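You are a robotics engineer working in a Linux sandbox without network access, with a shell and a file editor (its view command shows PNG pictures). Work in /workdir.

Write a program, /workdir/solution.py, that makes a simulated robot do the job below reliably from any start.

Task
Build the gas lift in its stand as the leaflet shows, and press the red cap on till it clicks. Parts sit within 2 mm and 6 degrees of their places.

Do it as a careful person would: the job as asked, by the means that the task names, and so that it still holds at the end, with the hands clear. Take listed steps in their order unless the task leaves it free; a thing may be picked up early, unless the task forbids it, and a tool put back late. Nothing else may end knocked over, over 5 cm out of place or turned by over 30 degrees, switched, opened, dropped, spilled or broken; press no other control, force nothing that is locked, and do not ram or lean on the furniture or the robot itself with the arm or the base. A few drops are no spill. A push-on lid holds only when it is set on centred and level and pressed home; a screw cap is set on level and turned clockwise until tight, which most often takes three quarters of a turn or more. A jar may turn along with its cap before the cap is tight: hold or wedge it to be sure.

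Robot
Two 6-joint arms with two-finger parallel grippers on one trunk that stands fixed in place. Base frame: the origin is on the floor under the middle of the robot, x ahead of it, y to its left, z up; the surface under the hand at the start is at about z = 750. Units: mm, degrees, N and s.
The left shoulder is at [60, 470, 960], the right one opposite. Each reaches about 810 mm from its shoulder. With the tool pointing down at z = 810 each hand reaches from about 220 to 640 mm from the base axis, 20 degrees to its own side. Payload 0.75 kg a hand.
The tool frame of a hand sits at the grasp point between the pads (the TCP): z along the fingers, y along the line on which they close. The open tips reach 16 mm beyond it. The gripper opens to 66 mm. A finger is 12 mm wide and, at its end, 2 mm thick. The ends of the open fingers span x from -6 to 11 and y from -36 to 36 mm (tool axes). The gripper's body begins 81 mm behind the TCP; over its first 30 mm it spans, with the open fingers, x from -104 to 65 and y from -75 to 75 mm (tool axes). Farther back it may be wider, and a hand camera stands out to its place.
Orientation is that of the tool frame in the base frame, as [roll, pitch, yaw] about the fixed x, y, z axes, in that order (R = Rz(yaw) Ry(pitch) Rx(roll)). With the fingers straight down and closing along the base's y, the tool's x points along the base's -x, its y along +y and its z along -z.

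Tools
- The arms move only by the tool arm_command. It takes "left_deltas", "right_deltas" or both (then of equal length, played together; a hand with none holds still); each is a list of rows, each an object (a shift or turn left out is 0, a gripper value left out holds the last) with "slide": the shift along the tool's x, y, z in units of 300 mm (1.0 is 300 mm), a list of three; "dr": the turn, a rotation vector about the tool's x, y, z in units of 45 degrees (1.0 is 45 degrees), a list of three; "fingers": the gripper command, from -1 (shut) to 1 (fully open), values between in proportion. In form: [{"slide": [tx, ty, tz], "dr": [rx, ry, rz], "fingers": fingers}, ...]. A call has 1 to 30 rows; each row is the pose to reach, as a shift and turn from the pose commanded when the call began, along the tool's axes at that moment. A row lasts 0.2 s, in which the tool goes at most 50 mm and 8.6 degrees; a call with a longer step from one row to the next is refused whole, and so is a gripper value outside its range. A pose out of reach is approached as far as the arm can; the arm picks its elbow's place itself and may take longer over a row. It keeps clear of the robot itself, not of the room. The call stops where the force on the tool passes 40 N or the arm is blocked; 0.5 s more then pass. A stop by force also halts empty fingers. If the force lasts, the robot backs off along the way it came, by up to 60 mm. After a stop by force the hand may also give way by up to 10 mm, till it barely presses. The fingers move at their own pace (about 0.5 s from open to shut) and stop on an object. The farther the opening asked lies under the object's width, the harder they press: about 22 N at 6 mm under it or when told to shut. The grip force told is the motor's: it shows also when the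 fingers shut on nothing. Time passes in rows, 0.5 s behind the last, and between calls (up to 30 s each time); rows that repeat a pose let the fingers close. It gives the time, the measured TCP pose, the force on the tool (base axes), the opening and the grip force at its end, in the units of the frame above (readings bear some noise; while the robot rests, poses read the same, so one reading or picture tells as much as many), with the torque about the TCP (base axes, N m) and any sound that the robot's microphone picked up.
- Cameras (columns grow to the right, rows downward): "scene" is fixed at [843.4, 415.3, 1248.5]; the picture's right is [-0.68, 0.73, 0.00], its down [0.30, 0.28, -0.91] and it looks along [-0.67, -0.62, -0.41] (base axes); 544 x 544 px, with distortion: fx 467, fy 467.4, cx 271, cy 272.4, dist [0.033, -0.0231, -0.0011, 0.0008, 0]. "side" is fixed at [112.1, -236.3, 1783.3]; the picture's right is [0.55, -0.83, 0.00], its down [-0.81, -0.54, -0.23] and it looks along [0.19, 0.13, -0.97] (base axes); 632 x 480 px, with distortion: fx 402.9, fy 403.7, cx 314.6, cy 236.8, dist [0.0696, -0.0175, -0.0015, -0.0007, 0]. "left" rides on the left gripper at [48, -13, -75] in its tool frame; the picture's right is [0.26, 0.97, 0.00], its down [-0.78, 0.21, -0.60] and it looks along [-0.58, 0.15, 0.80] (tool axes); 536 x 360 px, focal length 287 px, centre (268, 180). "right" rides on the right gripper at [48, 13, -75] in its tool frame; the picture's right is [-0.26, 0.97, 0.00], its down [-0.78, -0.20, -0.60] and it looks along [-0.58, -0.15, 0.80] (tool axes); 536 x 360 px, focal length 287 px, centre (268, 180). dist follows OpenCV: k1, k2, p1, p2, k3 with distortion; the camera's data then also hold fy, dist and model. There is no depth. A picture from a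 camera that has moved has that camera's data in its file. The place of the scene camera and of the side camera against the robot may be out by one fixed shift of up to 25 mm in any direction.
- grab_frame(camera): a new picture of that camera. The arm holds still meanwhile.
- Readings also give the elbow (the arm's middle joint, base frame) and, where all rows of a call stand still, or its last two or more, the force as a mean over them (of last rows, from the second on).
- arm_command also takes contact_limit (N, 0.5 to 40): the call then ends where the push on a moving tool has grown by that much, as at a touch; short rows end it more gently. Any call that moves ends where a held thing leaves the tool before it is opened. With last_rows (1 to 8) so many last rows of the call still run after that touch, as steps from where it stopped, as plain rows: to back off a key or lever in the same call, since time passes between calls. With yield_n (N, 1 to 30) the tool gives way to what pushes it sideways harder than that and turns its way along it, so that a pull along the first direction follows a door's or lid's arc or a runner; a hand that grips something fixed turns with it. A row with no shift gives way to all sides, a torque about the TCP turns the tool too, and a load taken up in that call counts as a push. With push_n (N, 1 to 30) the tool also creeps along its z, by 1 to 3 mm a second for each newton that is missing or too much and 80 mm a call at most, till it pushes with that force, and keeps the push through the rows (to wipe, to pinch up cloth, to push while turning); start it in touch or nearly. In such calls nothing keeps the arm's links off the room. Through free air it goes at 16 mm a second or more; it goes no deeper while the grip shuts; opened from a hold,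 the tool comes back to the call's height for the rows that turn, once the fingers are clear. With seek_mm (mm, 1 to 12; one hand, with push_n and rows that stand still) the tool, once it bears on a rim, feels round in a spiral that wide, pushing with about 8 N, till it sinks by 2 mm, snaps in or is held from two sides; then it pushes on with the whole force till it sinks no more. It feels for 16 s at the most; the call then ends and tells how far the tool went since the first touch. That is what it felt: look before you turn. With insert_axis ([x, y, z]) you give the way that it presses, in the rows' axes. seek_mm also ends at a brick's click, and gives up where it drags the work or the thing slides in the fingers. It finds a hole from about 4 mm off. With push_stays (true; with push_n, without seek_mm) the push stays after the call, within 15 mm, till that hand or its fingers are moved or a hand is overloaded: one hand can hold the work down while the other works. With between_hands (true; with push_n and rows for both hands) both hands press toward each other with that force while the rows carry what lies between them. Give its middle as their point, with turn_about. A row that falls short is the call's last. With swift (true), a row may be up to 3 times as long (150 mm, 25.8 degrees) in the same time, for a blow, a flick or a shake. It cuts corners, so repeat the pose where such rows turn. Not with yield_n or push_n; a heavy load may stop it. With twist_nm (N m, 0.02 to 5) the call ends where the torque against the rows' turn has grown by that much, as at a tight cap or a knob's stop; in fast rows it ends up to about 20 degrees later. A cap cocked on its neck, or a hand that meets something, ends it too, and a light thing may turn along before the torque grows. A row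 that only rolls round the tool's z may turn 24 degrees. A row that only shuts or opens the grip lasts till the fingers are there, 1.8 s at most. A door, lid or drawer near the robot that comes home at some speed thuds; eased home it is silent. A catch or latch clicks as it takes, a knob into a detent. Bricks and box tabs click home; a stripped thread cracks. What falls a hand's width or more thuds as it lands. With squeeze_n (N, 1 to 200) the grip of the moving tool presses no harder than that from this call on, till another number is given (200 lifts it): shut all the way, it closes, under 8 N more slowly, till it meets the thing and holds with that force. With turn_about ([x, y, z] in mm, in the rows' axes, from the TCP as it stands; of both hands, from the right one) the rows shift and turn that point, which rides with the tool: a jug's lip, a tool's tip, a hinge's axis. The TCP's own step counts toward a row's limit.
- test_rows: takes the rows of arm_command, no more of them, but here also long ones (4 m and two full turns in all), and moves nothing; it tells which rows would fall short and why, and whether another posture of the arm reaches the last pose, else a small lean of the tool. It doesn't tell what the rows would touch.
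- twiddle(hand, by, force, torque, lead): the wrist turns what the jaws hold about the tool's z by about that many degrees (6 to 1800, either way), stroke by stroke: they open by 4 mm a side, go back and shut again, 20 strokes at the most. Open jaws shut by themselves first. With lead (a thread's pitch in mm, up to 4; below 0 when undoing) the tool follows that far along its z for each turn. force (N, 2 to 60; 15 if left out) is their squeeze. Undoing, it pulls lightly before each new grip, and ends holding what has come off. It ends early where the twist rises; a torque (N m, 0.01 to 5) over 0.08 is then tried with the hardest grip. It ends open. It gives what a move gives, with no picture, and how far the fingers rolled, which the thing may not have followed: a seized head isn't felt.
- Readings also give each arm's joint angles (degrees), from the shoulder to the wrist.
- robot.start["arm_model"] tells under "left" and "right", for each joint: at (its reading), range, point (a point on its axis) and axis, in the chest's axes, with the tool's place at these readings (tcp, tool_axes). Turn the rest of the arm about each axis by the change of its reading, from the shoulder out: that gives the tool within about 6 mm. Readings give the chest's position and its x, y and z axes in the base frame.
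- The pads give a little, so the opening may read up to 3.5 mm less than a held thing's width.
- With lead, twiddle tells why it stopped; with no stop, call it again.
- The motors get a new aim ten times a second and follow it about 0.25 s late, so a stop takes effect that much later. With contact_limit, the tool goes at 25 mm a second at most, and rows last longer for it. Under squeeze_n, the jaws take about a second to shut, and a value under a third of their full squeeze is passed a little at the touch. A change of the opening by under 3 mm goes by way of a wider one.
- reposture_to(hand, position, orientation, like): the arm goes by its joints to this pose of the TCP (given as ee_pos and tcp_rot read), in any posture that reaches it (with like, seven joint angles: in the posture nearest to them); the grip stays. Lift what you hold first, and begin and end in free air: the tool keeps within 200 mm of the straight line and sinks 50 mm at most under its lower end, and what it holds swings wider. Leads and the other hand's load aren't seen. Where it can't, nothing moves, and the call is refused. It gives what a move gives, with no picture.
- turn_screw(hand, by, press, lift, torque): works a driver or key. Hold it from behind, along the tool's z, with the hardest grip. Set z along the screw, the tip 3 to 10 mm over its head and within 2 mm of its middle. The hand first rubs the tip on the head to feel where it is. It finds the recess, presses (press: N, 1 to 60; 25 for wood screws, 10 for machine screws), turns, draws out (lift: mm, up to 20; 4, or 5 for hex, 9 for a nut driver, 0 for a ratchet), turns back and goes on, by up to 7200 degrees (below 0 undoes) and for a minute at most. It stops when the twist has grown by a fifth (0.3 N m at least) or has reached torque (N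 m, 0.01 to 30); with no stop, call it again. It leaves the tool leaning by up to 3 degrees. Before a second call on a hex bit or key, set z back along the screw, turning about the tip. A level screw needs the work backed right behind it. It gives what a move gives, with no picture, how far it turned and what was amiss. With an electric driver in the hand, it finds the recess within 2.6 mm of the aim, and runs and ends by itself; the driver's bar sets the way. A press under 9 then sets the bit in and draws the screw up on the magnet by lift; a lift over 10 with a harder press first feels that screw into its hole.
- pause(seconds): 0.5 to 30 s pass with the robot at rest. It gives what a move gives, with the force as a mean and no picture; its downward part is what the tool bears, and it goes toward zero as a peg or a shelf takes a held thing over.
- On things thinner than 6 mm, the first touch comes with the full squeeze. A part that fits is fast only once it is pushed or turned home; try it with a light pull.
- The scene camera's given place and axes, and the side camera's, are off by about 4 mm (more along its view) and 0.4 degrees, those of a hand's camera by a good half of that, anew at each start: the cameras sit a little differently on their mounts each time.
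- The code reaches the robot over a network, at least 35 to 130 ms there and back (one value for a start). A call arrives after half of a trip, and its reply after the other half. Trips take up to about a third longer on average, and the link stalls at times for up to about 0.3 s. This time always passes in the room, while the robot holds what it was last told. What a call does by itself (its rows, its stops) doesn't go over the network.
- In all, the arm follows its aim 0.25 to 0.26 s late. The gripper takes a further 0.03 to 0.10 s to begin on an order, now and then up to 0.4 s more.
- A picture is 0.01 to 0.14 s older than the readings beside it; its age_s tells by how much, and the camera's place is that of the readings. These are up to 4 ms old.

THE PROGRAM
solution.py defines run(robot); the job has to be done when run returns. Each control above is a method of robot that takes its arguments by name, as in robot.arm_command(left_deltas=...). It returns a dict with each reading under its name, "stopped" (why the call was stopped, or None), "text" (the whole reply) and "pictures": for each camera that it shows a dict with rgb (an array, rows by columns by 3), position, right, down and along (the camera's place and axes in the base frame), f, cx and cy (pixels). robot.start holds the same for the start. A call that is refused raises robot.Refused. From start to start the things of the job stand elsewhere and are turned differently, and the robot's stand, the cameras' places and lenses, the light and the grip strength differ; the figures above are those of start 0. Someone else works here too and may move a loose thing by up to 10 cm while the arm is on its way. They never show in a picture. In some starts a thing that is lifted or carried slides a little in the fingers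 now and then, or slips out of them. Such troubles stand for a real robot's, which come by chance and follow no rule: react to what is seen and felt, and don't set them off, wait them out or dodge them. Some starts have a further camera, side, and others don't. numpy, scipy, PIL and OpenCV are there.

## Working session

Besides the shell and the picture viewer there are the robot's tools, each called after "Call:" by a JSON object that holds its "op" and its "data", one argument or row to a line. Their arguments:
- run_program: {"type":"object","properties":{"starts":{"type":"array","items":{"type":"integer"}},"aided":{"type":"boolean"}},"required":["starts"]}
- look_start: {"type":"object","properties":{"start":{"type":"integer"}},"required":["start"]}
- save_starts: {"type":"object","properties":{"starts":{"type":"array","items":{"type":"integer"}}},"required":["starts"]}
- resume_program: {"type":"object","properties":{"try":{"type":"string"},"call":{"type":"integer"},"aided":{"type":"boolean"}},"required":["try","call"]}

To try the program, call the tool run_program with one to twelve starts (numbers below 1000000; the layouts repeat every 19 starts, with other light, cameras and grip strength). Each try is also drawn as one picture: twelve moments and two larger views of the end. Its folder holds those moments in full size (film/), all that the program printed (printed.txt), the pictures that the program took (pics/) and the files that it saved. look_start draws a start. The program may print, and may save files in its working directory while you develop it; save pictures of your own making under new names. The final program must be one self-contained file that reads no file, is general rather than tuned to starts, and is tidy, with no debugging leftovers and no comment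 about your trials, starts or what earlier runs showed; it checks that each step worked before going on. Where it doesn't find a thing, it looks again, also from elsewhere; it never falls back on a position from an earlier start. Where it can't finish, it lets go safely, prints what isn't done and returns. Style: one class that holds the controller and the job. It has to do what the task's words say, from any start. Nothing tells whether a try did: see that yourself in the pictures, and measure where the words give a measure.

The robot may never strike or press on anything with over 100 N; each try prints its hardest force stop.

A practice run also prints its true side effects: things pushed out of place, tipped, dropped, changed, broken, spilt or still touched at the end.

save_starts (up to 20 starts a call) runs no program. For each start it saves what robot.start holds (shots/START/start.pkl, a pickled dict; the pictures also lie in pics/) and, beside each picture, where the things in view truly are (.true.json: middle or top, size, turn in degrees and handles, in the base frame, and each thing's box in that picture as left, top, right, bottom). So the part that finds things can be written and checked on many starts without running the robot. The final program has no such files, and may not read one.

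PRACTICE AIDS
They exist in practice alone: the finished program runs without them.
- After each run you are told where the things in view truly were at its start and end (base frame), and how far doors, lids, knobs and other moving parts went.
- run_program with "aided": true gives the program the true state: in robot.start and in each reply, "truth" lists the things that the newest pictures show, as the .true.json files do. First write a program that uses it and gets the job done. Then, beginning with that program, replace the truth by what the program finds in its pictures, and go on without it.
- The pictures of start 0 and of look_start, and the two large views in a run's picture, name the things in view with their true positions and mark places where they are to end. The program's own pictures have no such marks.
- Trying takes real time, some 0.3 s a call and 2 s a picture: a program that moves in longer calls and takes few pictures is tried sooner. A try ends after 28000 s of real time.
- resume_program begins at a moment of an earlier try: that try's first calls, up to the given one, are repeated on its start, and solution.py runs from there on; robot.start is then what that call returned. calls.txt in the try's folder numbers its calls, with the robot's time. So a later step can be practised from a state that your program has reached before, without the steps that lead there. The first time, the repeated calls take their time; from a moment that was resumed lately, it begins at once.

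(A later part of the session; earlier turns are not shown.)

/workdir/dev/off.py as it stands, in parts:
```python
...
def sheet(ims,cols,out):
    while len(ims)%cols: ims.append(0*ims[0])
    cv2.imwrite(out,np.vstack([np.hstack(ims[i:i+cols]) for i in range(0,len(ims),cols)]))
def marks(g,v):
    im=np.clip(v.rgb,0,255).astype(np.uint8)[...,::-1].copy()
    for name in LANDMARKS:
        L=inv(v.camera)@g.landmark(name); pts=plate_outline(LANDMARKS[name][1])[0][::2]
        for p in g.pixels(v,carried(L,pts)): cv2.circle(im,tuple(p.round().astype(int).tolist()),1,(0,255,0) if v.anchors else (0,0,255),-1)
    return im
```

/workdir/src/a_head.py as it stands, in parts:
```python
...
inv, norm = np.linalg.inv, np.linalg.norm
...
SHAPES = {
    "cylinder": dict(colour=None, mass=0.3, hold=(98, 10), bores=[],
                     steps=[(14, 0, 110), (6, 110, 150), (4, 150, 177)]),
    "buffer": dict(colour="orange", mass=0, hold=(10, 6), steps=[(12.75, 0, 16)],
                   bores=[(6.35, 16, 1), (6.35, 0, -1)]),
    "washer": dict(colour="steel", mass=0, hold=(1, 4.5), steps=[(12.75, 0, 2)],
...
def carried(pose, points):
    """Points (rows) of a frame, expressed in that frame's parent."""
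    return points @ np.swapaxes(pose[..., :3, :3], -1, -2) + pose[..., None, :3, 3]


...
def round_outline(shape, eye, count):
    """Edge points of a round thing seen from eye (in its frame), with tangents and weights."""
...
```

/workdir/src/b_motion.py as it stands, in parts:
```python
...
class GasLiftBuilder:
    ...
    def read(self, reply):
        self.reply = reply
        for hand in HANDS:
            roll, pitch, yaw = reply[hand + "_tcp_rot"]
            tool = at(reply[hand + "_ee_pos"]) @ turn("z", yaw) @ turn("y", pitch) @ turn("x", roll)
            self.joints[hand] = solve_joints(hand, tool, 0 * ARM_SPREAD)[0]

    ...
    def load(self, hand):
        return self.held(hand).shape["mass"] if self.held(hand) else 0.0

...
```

```bash
cd /workdir && for s in 13 1 2 12; do echo "--- $s"; grep -v -e search -e confirm -e lifted runs/013_start$s/out.txt | sed 's/check_grip/cg/; s/  */ /g' | cut -c1-170 | head -75; done
```

```text
--- 13
#54 p22 choose_grasp === gas cylinder right [ 0.3 10. ] 
#62 p25 cg 0.55 w27.0 [-12. 0.1 105.6] [ 8.1 -0.6] mine [ 9.2 -133.4 134.3] tilt 2.4 true [ 11. -135. 136.] tilt 1 sb 
#64 p26 cg 0.6 w27.0 [-13.8 -0. 101.7] [ 9.7 -0.3] mine [ -0.1 -0.7 141.5] tilt 1.6 true [ 1. -2. 140.] tilt 2 sb 
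#66 p27 cg 0.58 w27.0 [-12.9 0.2 100.3] [ 9.6 -0.3] mine [ -0.1 0.4 125.7] tilt 0.2 true [ 1. 0. 123.] tilt 1 sb 
#69 z=20 lag [ 0.3 -0.1 3.5] F [0. 1. 0.] w 27.0 []
#70 z=10 lag [0.7 0.4 3.4] F [1. 1. 0.] w 27.0 []
#71 z=-2 lag [0.8 0.2 4.5] F [2. 4. 6.] w 27.0 []
#72 p28 cg 0.46 w27.0 [-13.2 -0.1 98.9] [10.2 -0.1] mine [ 1.2 0.2 97.2] tilt 0.8 true [ 2. -1. 94.] tilt 1 sb 
#73 p29 cg 0.48 w27.0 [-13.3 -0. 98.6] [10.3 -0.1] mine [ 1.3 0.3 97.3] tilt 0.9 true [ 2. 0. 94.] tilt 1 sb 
released mine [ 1.3 0.3 97.3] tilt 0.9 true [ 0. 1. 93.] tilt 0
#76 p30 choose_grasp === rubber buffer right [ 1.8 -10. ] 
#84 p33 cg 0.7 w24.8 [ 5.5 -0.2 19.6] [-11.3 0.6] mine [-114.2 -12.9 43.9] tilt 1.6 true [-113. -15. 44.] tilt 1 s 
#87 p34 cg 0.72 w24.8 [ 5.6 -0.2 19.4] [-11.4 0.9] mine [ 1.4 -0.7 213.7] tilt 0.5 true [ 1. -2. 213.] tilt 1 s 
#90 p35 cg 0.72 w24.8 [ 5.5 -0.2 19.6] [-11.5 1. ] mine [ 0.5 -0.2 195. ] tilt 0.2 true [ 0. -1. 195.] tilt 2 s 
#96 z=61 lag [-0. -0.7 -2.4] F [4. 7. 3.] w 24.8 []
#97 z=45 lag [ 0.4 -0.5 0.5] F [2. 3. 4.] w 24.8 []
#98 z=33 lag [ 0.7 -0.4 1.4] F [1. 2. 3.] w 24.8 []
#99 z=15 lag [ 0.7 -0.9 1.3] F [1. 3. 4.] w 24.8 []
#100 z=0 lag [ 1. -0.5 1.4] F [1. 1. 4.] w 24.8 []
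#101 p36 cg 0.6 w24.8 [ 6. 0.1 19.2] [-12.3 0.9] mine [ 0.8 -0.4 123.3] tilt 0.6 true [ 1. -1. 124.] tilt 2 s 
released mine [ 0.8 -0.4 123.3] tilt 0.6 true [ 1. 0. 122.] tilt 0
#104 p37 choose_grasp === lower washer right [ 0.8 -10. ] 
#114 p40 cg 0.76 w24.2 [ 3.7 -0.2 11.9] [-10.6 0.7] mine [ -75.7 -189.8 59.5] tilt 1.1 true [ -71. -191. 59.] tilt 2 b 
#116 p41 cg 0.67 w24.2 [ 4.1 -0.1 11.4] [-10.6 0.9] mine [ -0.3 0.1 207. ] tilt 0.3 true [ -1. -1. 207.] tilt 2 sb 
#120 p42 cg 0.7 w24.2 [ 4. -0.1 11.6] [-10.8 1.1] mine [ 0.2 0.1 189.5] tilt 0.3 true [ -1. -1. 190.] tilt 2 sb 
#124 z=23 lag [2.2 1.8 5.3] F [ 4. 7. 10.] w 24.2 []
#125 p43 cg 0.67 w24.2 [ 3.9 -0.2 11.8] [-10.6 1.2] mine [ 2.4 1.9 183.1] tilt 1.0 true [ 1. 1. 184.] tilt 2 sb 
--- 1
#53 p22 choose_grasp === gas cylinder left [ 1.6 -30. ] 
#66 p25 cg 0.56 w27.4 [53.5 -0.5 89.9] [-32. 0.4] mine [ 8. -226.4 127.9] tilt 3.2 true [ 8. -224. 129.] tilt 0 b 
#68 p26 cg 0.63 w27.2 [53.9 -0.9 89.7] [-32. 0.7] mine [ -2.6 -0.4 141. ] tilt 0.6 true [ -4. 0. 142.] tilt 3 s 
#73 p27 cg 0.59 w27.2 [54.2 -1. 89.7] [-32.2 0.8] mine [ -0.7 0.2 125. ] tilt 0.3 true [ -2. 1. 127.] tilt 3 s 
#77 z=20 lag [-0.5 -0.5 3.8] F [-2. 1. 5.] w 27.2 []
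#78 z=10 lag [ 4.1 -1.9 13.8] F [-3. 2. 15.] w 27.2 []
#79 p28 cg 0.57 w27.2 [60.6 0.3 85. ] [-37.2 -0. ] mine [ 4.5 -2. 117.6] tilt 3.5 true [ 3. -1. 120.] tilt 1 s 
--- 2
#53 p22 choose_grasp === gas cylinder left [0.1 0. ] 
#63 p25 cg 0.6 w27.1 [ 4.1 -0.4 105.9] [-0.2 0.1] mine [ 80.1 -175.3 131.5] tilt 1.0 true [ 85. -173. 133.] tilt 1 b 
#65 p26 cg 0.69 w27.1 [ 2.3 0.6 106.5] [ 0.7 -0.3] mine [ 1. -0.6 142.9] tilt 1.3 true [ 1. 0. 144.] tilt 0 b {'stand'}
#69 p27 cg 0.63 w27.1 [ 2.7 0.5 106.7] [ 0.4 -0.3] mine [ -0.4 -0.4 125. ] tilt 0.3 true [ 0. 0. 126.] tilt 1 b {'stand'}
#71 z=20 lag [ 0.1 -0.8 0.4] F [2. 0. 1.] w 27.1 []
#72 z=10 lag [ 0.6 -0.7 0.8] F [ 2. -0. 2.] w 27.1 []
#73 z=-2 lag [ 0.1 -0.6 0.4] F [ 2. -0. 0.] w 27.1 []
#74 p28 cg 0.62 w27.1 [ 2.1 0.7 106.7] [ 0.8 -0.4] mine [ 0.4 -1. 92.3] tilt 0.6 true [ 0. 0. 94.] tilt 1 b {'stand'}
released mine [ 0.4 -0.9 92.3] tilt 0.6 true [-1. 0. 93.] tilt 0
#77 p29 choose_grasp === rubber buffer left [ 2.3 -20. ] 
#87 p32 cg 0.74 w24.8 [ 7.2 0.1 19.2] [-19.1 -0. ] mine [ 60. -288. 53.3] tilt 0.7 true [ 65. -287. 53.] tilt 1 b 
#89 p33 cg 0.7 w24.8 [ 7.4 0.2 18.8] [-19.4 -0.8] mine [ 0.7 -0.8 216.6] tilt 1.0 true [ 2. -1. 215.] tilt 1 b {'stand'}
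#93 p34 cg 0.7 w24.8 [ 7.6 0.1 18.7] [-20.5 -0.5] mine [ 0.5 0. 196.1] tilt 1.1 true [ 1. 0. 194.] tilt 1 b {'stand'}
#95 z=61 lag [-0.7 -1.1 -0.8] F [ 1. -1. 4.] w 24.8 []
#96 z=45 lag [ 0.1 -0.3 -0.7] F [1. 0. 4.] w 24.8 []
#97 z=33 lag [ 0.3 -0.3 -0.1] F [ 0. -1. 3.] w 24.8 []
#98 z=15 lag [ 0.1 -0.9 0.4] F [ 1. -1. 3.] w 24.8 []
#99 z=0 lag [ 1.2 -1.9 2.4] F [1. 0. 9.] w 24.8 []
#100 p35 cg 0.59 w24.8 [ 7.5 0. 18.6] [-20.7 -1. ] mine [ 1.1 -2.3 124.6] tilt 0.7 true [ 1. -2. 123.] tilt 1 b {'stand'}
released mine [ 1.2 -2.3 124.6] tilt 0.7 true [ 0. -1. 122.] tilt 0
#103 p36 choose_grasp === lower washer left [0.5 0. ] 
#112 p39 cg 0.69 w24.8 [ 2.1 0.1 13.2] [0.1 0.2] mine [ -8.2 -221.6 55.8] tilt 0.6 true [ -5. -220. 57.] tilt 0 {'board'}
#114 p40 cg 0.76 w24.4 [ 2.5 0. 12.9] [1.6 0.3] mine [ -0.3 0.2 208.8] tilt 1.5 true [ 0. 1. 207.] tilt 0 b {'stand'}
#117 p41 cg 0.68 w24.4 [ 2.4 0.1 13.2] [2.2 0.4] mine [ 0.3 -0.1 188.3] tilt 0.7 true [ 0. 1. 188.] tilt 1 b {'stand'}
#119 z=23 lag [-0.7 0.4 -0.1] F [ 1. -1. 4.] w 24.4 []
#120 z=10 lag [-0.5 -0.4 -0.3] F [2. 0. 4.] w 24.4 []
#121 p42 cg 0.64 w24.4 [ 2.3 0. 13.2] [2.9 0.3] mine [ -0.3 -0.6 164.6] tilt 0.9 true [ -1. 0. 164.] tilt 2 b {'stand'}
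released mine [ -0.3 -0.6 164.6] tilt 0.9 true [ 0. 0. 155.] tilt 0
#124 p43 choose_grasp === ball cage left [ 1.2 -10. ] 
#133 p46 cg 0.6 w24.8 [ 3.7 -0.1 11.7] [-11.3 1. ] mine [ -16.9 -283.8 57.3] tilt 2.4 true [ -12. -283. 56.] tilt 1 {'board'}
#135 p47 cg 0.58 w24.8 [ 3.8 -0.2 11.6] [-9.2 1. ] mine [ -0.4 0.5 209.7] tilt 2.2 true [ 0. 0. 207.] tilt 1 b {'stand'}
#138 p48 cg 0.57 w24.8 [ 3.7 -0.2 11.7] [-9.3 1.3] mine [ 0.8 -0.2 189.7] tilt 0.7 true [ 0. 0. 187.] tilt 1 b {'stand'}
#140 z=21 lag [ 0.1 -0.3 -0.7] F [ 0. -1. 3.] w 24.8 []
#141 z=10 lag [-0.1 -0.1 -0.2] F [ 0. -1. 3.] w 24.8 []
#142 p49 cg 0.46 w24.8 [ 4.1 -0.3 10.9] [-11.5 1.5] mine [ -0.3 0.1 169.1] tilt 2.4 true [ -1. 0. 166.] tilt 1 b {'stand'}
released mine [ -0.4 0.2 169.1] tilt 2.4 true [ -1. 0. 159.] tilt 0
#145 p50 choose_grasp === upper washer left [ 1.6 -20. ] 
#155 p53 cg 0.69 w24.8 [ 2.8 0.3 12.7] [-19.7 -0.5] mine [ -22.1 -350.6 54.2] tilt 0.6 true [ -16. -348. 55.] tilt 1 {'board'}
#157 p54 cg 0.71 w24.8 [ 2.6 0.4 13.2] [-19. -0.7] mine [ 0.7 -0.1 206.9] tilt 0.6 true [ -2. 2. 206.] tilt 1 b 
#160 p55 cg 0.7 w24.8 [ 2.5 0.4 13.5] [-18.7 -0.8] mine [ -0.1 -0.9 188.9] tilt 0.6 true [ -3. 2. 189.] tilt 1 b 
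#163 z=16 lag [ 1.9 -3.7 6. ] F [ 2. -2. 10.] w 24.8 []
#164 p56 cg 0.67 w24.8 [ 2.8 0.3 12.6] [-13.2 -1.1] mine [ 1.3 -3.9 184.7] tilt 6.8 true [ -1. -1. 184.] tilt 6 b 
--- 12
#54 p22 choose_grasp === gas cylinder left [ 0.7 -20. ] 
#69 p25 cg 0.57 w27.3 [37.6 0. 98.7] [-20.3 0.1] mine [ 46.6 -185.2 130.4] tilt 1.1 true [ 47. -184. 131.] tilt 0 b 
#71 p26 cg 0.57 w27.3 [37. 0. 97.3] [-20. 0.1] mine [ -1.4 0.2 143.5] tilt 0.1 true [ -2. 0. 141.] tilt 1 b {'stand'}
#75 p27 cg 0.6 w27.3 [36.8 0. 97.2] [-19.9 0.1] mine [ -0.3 -0.2 123.6] tilt 0.0 true [ 0. 0. 121.] tilt 1 b {'stand'}
#79 z=20 lag [-0.4 -0.2 0.2] F [ 2. -1. 0.] w 27.3 []
#80 z=10 lag [-0.7 -0.1 1.1] F [ 2. -1. 1.] w 27.3 []
#81 z=-2 lag [ 0.5 -0.5 4.2] F [1. 1. 6.] w 27.3 []
#82 p28 cg 0.62 w27.3 [41.3 -0.2 97.2] [-23.1 0.3] mine [ 0.6 -0.2 92.9] tilt 2.8 true [ 1. -1. 94.] tilt 0 s {'board'}
released mine [ 0.7 -0.2 92.9] tilt 2.8 true [ 1. 0. 93.] tilt 0
#85 p29 choose_grasp === rubber buffer left [ 1.7 -10. ] 
#93 p32 cg 0.73 w24.8 [ 6.3 0.1 20. ] [-11.7 -0.1] mine [ -99.7 -266.3 42.4] tilt 1.9 true [ -98. -266. 41.] tilt 1 b 
#95 p33 cg 0.74 w24.8 [ 6.2 0.2 20.3] [-11.5 -0.5] mine [ -0. -0.2 216.3] tilt 0.6 true [ 0. -1. 214.] tilt 2 bs 
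#97 p34 cg 0.73 w24.8 [ 6.3 0.1 19.8] [-11.4 -0.3] mine [ -0.4 0.4 195.8] tilt 0.1 true [ 0. 0. 193.] tilt 1 bs 
#100 z=61 lag [-0.4 -0.7 -0.3] F [ 1. -1. 3.] w 24.8 []
#101 z=45 lag [-1.3 -0.2 0. ] F [ 2. -0. 3.] w 24.8 []
#102 z=33 lag [-0.5 -0.6 0.8] F [ 2. -0. 4.] w 24.8 []
#103 z=15 lag [-0.3 -0.7 0.3] F [ 1. -0. 3.] w 24.8 []
#104 z=0 lag [-0.4 -0.7 2.2] F [ 1. -0. 8.] w 24.8 []
#105 p35 cg 0.59 w24.8 [ 6.2 0.1 19.7] [-9.9 0. ] mine [ -0.4 -0.8 124.4] tilt 1.6 true [ 0. -2. 122.] tilt 1 b {'stand'}
released mine [ -0.4 -0.8 124.4] tilt 1.6 true [ 0. -1. 122.] tilt 0
#108 p36 choose_grasp === lower washer left [ 0.6 -10. ] 
#121 p39 cg 0.74 w24.6 [ 2.2 0.2 12.1] [-10.1 -1.3] mine [ -37.1 -240.6 55.4] tilt 1.4 true [ -37. -240. 55.] tilt 2 b 
#123 p40 cg 0.67 w24.6 [ 2.1 0.2 12. ] [-9.9 -1.2] mine [ 1.1 0.7 209.3] tilt 0.2 true [ 0. 1. 208.] tilt 1 bs 
#125 p41 cg 0.65 w24.6 [ 2.1 0.2 12.1] [-9.6 -1.3] mine [ 0.2 0.1 188.1] tilt 0.2 true [ -1. 0. 187.] tilt 1 bs 
#127 z=23 lag [-0. 0. -0.1] F [ 2. -1. 3.] w 24.6 []
#128 z=10 lag [ 0.2 -0. -0.8] F [ 1. -0. 4.] w 24.6 []
#129 p42 cg 0.64 w24.6 [ 1.9 0.2 12.3] [-9.5 -1.4] mine [ 0.3 -0.1 164. ] tilt 0.2 true [ 0. 0. 163.] tilt 1 bs 
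released mine [ 0.2 -0. 164. ] tilt 0.2 true [ 0. 0. 155.] tilt 0
#132 p43 choose_grasp === ball cage left [ 2.4 -30. ] 
#140 p46 cg 0.57 w24.1 [ 5.6 0. 13.2] [-29.3 -0.2] mine [ -39.4 -304. 56. ] tilt 0.4 true [ -38. -303. 55.] tilt 1 b 
#142 p47 cg 0.57 w24.1 [ 5.5 0.1 13.4] [-28.8 -0.2] mine [ 0.7 -0.6 208.8] tilt 0.6 true [ 0. -1. 207.] tilt 1 b 
#145 p48 cg 0.59 w24.1 [ 5.5 0.1 13.6] [-28.4 -0.4] mine [ 0. -0.7 190.1] tilt 0.7 true [ 0. -1. 189.] tilt 1 b 
#152 z=21 lag [ 0.4 -0.1 1.3] F [ 2. -0. 3.] w 24.1 []
#153 z=10 lag [ 1.1 -0.4 1.5] F [1. 0. 4.] w 24.1 []
#154 p49 cg 0.57 w24.1 [ 5.3 0.2 13.9] [-28.2 -0.3] mine [ 1.4 -0.6 169.9] tilt 0.2 true [ 1. 0. 169.] tilt 2 b 
released mine [ 1.4 -0.6 169.9] tilt 0.2 true [ 1. 0. 159.] tilt 0
#157 p50 choose_grasp === upper washer right [ 5.3 -10. ] (array([407., -8., 770.]), 0)
#166 p53 cg 0.71 w24.6 [ 3.7 -0.2 11.8] [-10.8 -0.6] mine [ -37.9 -369.8 59.2] tilt 1.2 true [ -38. -369. 59.] tilt 2 b 
#168 p54 cg 0.71 w24.6 [ 3.7 -0. 11.9] [-9.3 -0.6] mine [ -38.4 -241.9 50. ] tilt 1.6 true [ -38. -242. 50.] tilt 2 b 
#175 down lag [-0.8 -0.6 1.3] F [ -6. -10. 4.] w 24.6 []
#177 p54 choose_grasp === upper washer left [ 1.2 -10. ] 
#188 p57 cg 0.74 w24.4 [ 3.5 0.2 13.5] [-10.5 -0.5] mine [ -37. -242.9 57.1] tilt 0.7 true [ -38. -242. 57.] tilt 0 b 
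#190 p58 cg 0.67 w24.4 [ 3.5 0.2 13.5] [-10.2 -0.1] mine [ -1.5 -0.5 210.4] tilt 0.8 true [ -3. -1. 209.] tilt 1 b {'stand'}
#192 p59 cg 0.69 w24.4 [ 3.6 0.2 13.3] [-10. 0.1] mine [ -0.4 0. 188. ] tilt 0.3 true [ -1. 0. 187.] tilt 0 b {'stand'}
#198 z=16 lag [-0.3 -0.8 0.6] F [ 1. -1. 3.] w 24.1 []
#199 z=10 lag [-0.8 -0.9 1.3] F [2. 0. 3.] w 24.1 []
#200 p60 cg 0.64 w24.1 [ 3.5 0.2 13.4] [-9.7 0.1] mine [ -1.2 -1. 173. ] tilt 0.3 true [ -2. -1. 173.] tilt 0 bs 
released mine [ -1.2 -1. 173. ] tilt 0.3 true [ 1. 0. 163.] tilt 0
#203 p61 choose_grasp === outer tube right [4.2 0. ] (array([250., -12., 750.]), 0)
#214 p64 cg 0.54 w49.1 [ 2.8 -0.4 112.6] [-0.3 0.2] mine [ 40.8 -467.8 95.4] tilt 1.0 true [ 42. -468. 95.] tilt 1 b 
#216 p65 cg 0.72 w49.1 [ 3.1 -0.8 112.6] [-0.4 0.3] mine [-195.3 -247.1 90.4] tilt 0.4 true [-194. -248. 92.] tilt 1 s {'board'}
#218 down lag [-0. -0.1 -0.1] F [0. 0. 1.] w 49.1 []
#220 p65 choose_grasp === outer tube left [0.2 0. ] 
Traceback (most recent call last):
 File "solution.py", line 1187, in run
 try: main(rec)
 ~~~~^^^^^
 File "solution.py", line 1221, in main
 File "solution.py", line 1127, in pick
 File "solution.py", line 1205, in new
 try: r=old(g,*a,**k)
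 ~~~^^^^^^^^^^
<run_path>.Trouble: the outer tube isn't where it was
```

```bash
cd /workdir && FULL=1 python dev/show.py runs/013_start12 27 58 64 65 66 62 && cp my/a.png my/b.png && FULL=1 python dev/show.py runs/013_start2 27 41 55 && cp my/a.png my/c.png && FULL=1 python dev/show.py runs/013_start1 25 27 28 && python -c "
import cv2,numpy as np
cv2.imwrite('my/a.png',np.vstack([cv2.imread('my/%s.png'%n) for n in 'bca']))"
```

```text
(no output)
```

View /workdir/my/a.png

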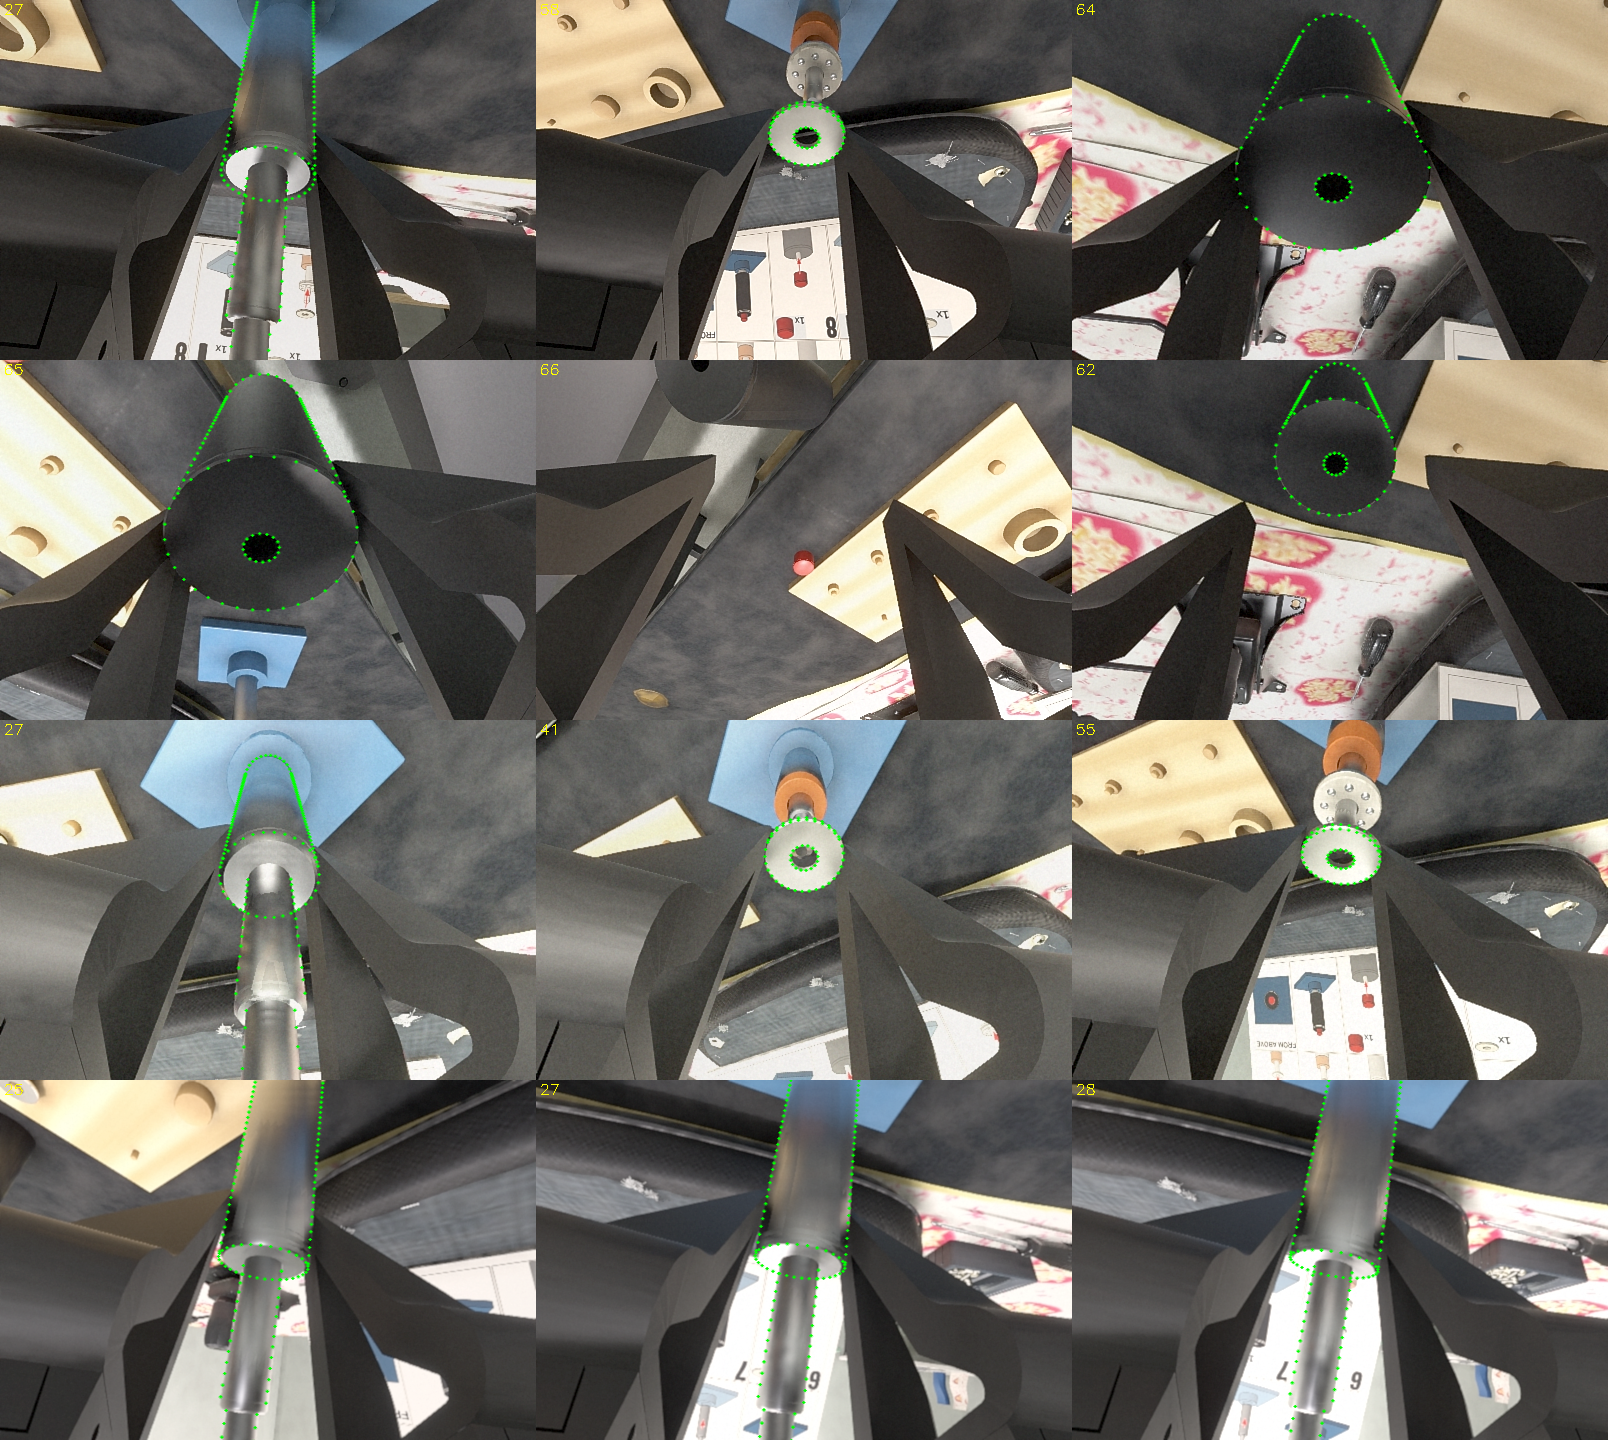

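```bash
cd /workdir && python - <<'E'
import pickle,numpy as np,json,glob,cv2
np.set_printoptions(suppress=True,precision=1,linewidth=200)
L=pickle.load(open('runs/013_start13/log.pkl','rb'))
for i in list(range(87,97))+list(range(116,125)):
    n,kw,r=L[i]
    if n=='arm_command': print(i,len(kw['right_deltas']),r['right_ee_pos'],r['right_joint angles'],r['right_force'])
ims=[]
for s in (0,1,2,3,5,6,8,12,13,14,16,18):
    S=pickle.load(open(f'shots/{s}/start.pkl','rb')); T={t['name']:t for f in glob.glob(f'shots/{s}/pics/*.true.json') for t in json.load(open(f))['things']}
    b=T['gas lift parts board']['centre']; p=S['pictures']['left' if b[1]>-100 else 'right']
    X,Y=np.meshgrid(b[0]+np.arange(120,-300,-2.),b[1]+np.arange(400,-400,-2.),indexing='ij')
    P=np.stack([X,Y,0*X+750],-1)-p['position']; z=np.maximum(P@p['along'],1)
    im=cv2.remap(np.array(p['rgb']),(p['f']*(P@p['right'])/z+p['cx']).astype('f4'),(p['f']*(P@p['down'])/z+p['cy']).astype('f4'),1)[...,::-1].copy()
    im=(255*(im/255)**0.6).astype('u1')
    for d in(-150,-200): cv2.line(im,(0,(120-d)//2),(60,(120-d)//2),(0,255,0)); cv2.line(im,(340,(120-d)//2),(400,(120-d)//2),(0,255,0))
    cv2.putText(im,f'{s} {b[:2]}',(3,14),0,0.5,(0,255,255),1); ims.append(im)
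cv2.imwrite('my/a.png',np.vstack([np.hstack(ims[i:i+4]) for i in (0,4,8)]))
E
```

```text
88 8 [358.1, 3.5, 969.3] [56.5, 33.5, 0.0, 59.0, 3.7, 74.6, -17.0] [6.7, 11.2, 1.4]
89 8 [358.9, 2.9, 970.4] [56.3, 33.1, 0.0, 59.7, 4.1, 73.9, -17.1] [6.9, 11.3, 1.2]
91 7 [359.6, 2.9, 972.6] [56.2, 33.1, 0.0, 59.3, 4.3, 74.2, -17.1] [8.1, 11.2, 2.4]
92 7 [357.6, 3.8, 970.6] [56.6, 33.3, 0.0, 59.2, 3.7, 74.5, -16.8] [7.8, 12.4, 1.7]
93 7 [358.3, 2.7, 972.7] [56.3, 33.3, 0.0, 58.9, 4.3, 74.9, -17.1] [7.2, 11.4, 2.2]
94 7 [359.4, 2.7, 972.9] [56.2, 33.2, 0.0, 59.0, 4.1, 74.6, -17.0] [5.8, 10.5, 3.0]
95 7 [357.6, 3.1, 971.0] [56.5, 33.2, 0.0, 59.4, 3.8, 74.4, -16.7] [6.1, 10.4, 2.1]
96 6 [358.6, 2.5, 956.0] [56.4, 33.2, 0.0, 62.2, 3.8, 71.3, -17.0] [4.1, 6.7, 3.2]
117 7 [359.4, 3.0, 964.9] [59.5, 34.3, 0.0, 58.5, -5.3, 75.2, 32.9] [1.0, 2.1, 2.7]
118 7 [359.3, 2.9, 961.4] [59.5, 34.3, 0.0, 59.2, -5.3, 74.5, 32.9] [1.3, 2.8, 3.1]
119 7 [359.2, 2.9, 963.8] [59.5, 34.3, 0.0, 58.8, -5.2, 74.9, 32.7] [-0.5, 0.6, 2.4]
121 8 [357.9, 3.1, 962.1] [59.5, 33.9, 0.0, 59.8, -5.0, 74.0, 32.8] [1.5, 3.7, 4.0]
122 8 [359.5, 2.6, 965.8] [59.5, 34.0, 0.0, 58.9, -5.3, 74.9, 32.9] [1.2, 1.6, 4.5]
123 8 [359.1, 2.2, 963.7] [59.4, 33.8, 0.0, 59.6, -5.2, 74.3, 33.0] [0.8, 1.6, 2.9]
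124 5 [361.2, 4.7, 957.8] [59.4, 34.1, 0.0, 60.4, -5.3, 72.5, 33.1] [3.7, 7.2, 10.0]
```

View /workdir/my/a.png

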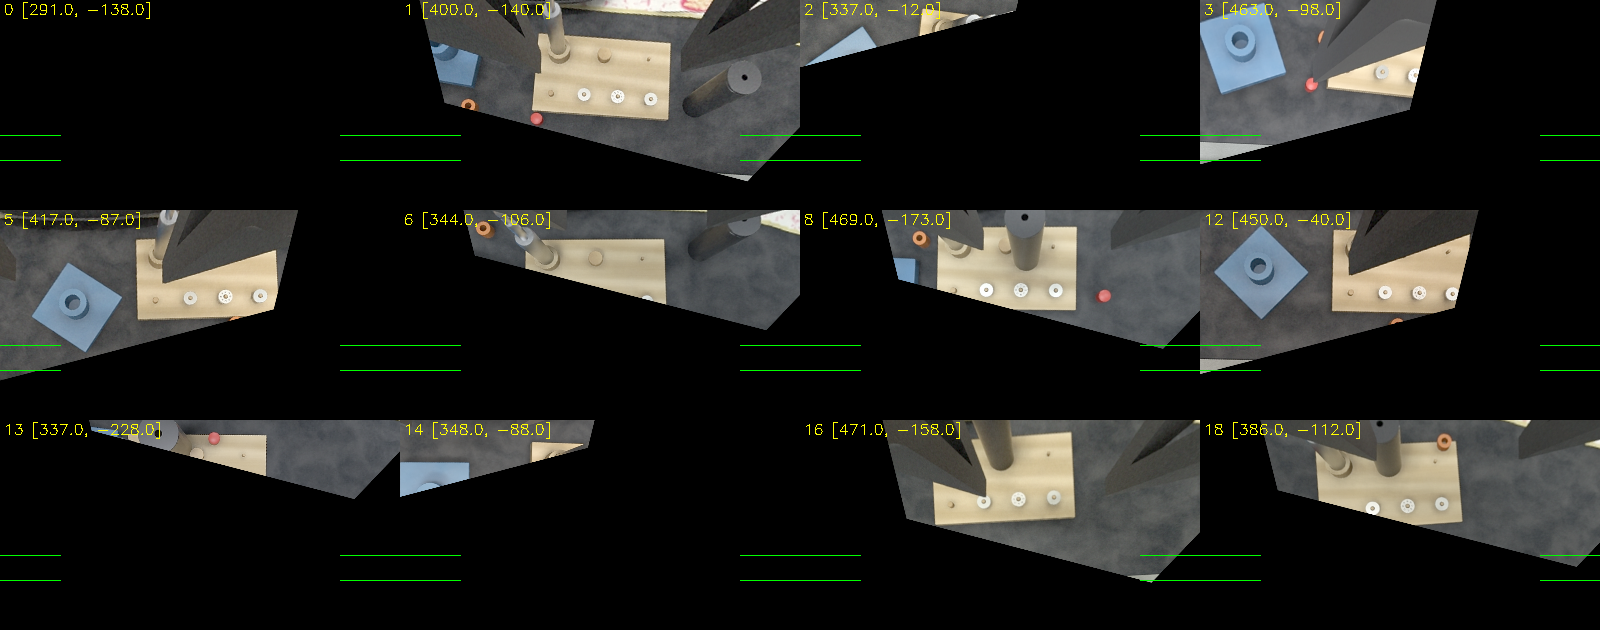

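```bash
cd /workdir && python - <<'E'
import sys; sys.argv=['x']
exec(open('dev/off.py').read())
ims=[]
for run,k,(x0,y0,x1,y1) in (('013_start1',27,(200,120,330,360)),('013_start12',27,(205,110,335,350)),('013_start2',27,(205,0,335,240)),('013_start13',27,(205,30,335,270))):
    run='runs/'+run; M=pickle.load(open(run+'/marks.pkl','rb')); files=[f for f in sorted(glob.glob(run+'/pics/*.png'),key=lambda f:int(os.path.basename(f).split('_')[0])) if '/000_' not in f]
    im=cv2.imread(files[k]); s=3; im=cv2.resize(im[y0:y1,x0:x1],None,fx=s,fy=s,interpolation=cv2.INTER_CUBIC)
    _,tag,kind,local=[m for m in M if m[0]==k][0]
    pts,tan,w=round_outline(SHAPES[kind],inv(local)[:3,3],24); P=carried(local,pts[w>0])
    for p in 287.2*P[:,:2]/np.maximum(P[:,2:],1)+(267.5,179.5): cv2.circle(im,tuple((((p-(x0,y0)+0.5)*s-0.5)*16).round().astype(int).tolist()),16,(0,255,0),-1,cv2.LINE_AA,4)
    ims.append(im)
sheet(ims,4,'my/a.png')
E
```

```text
(no output)
```

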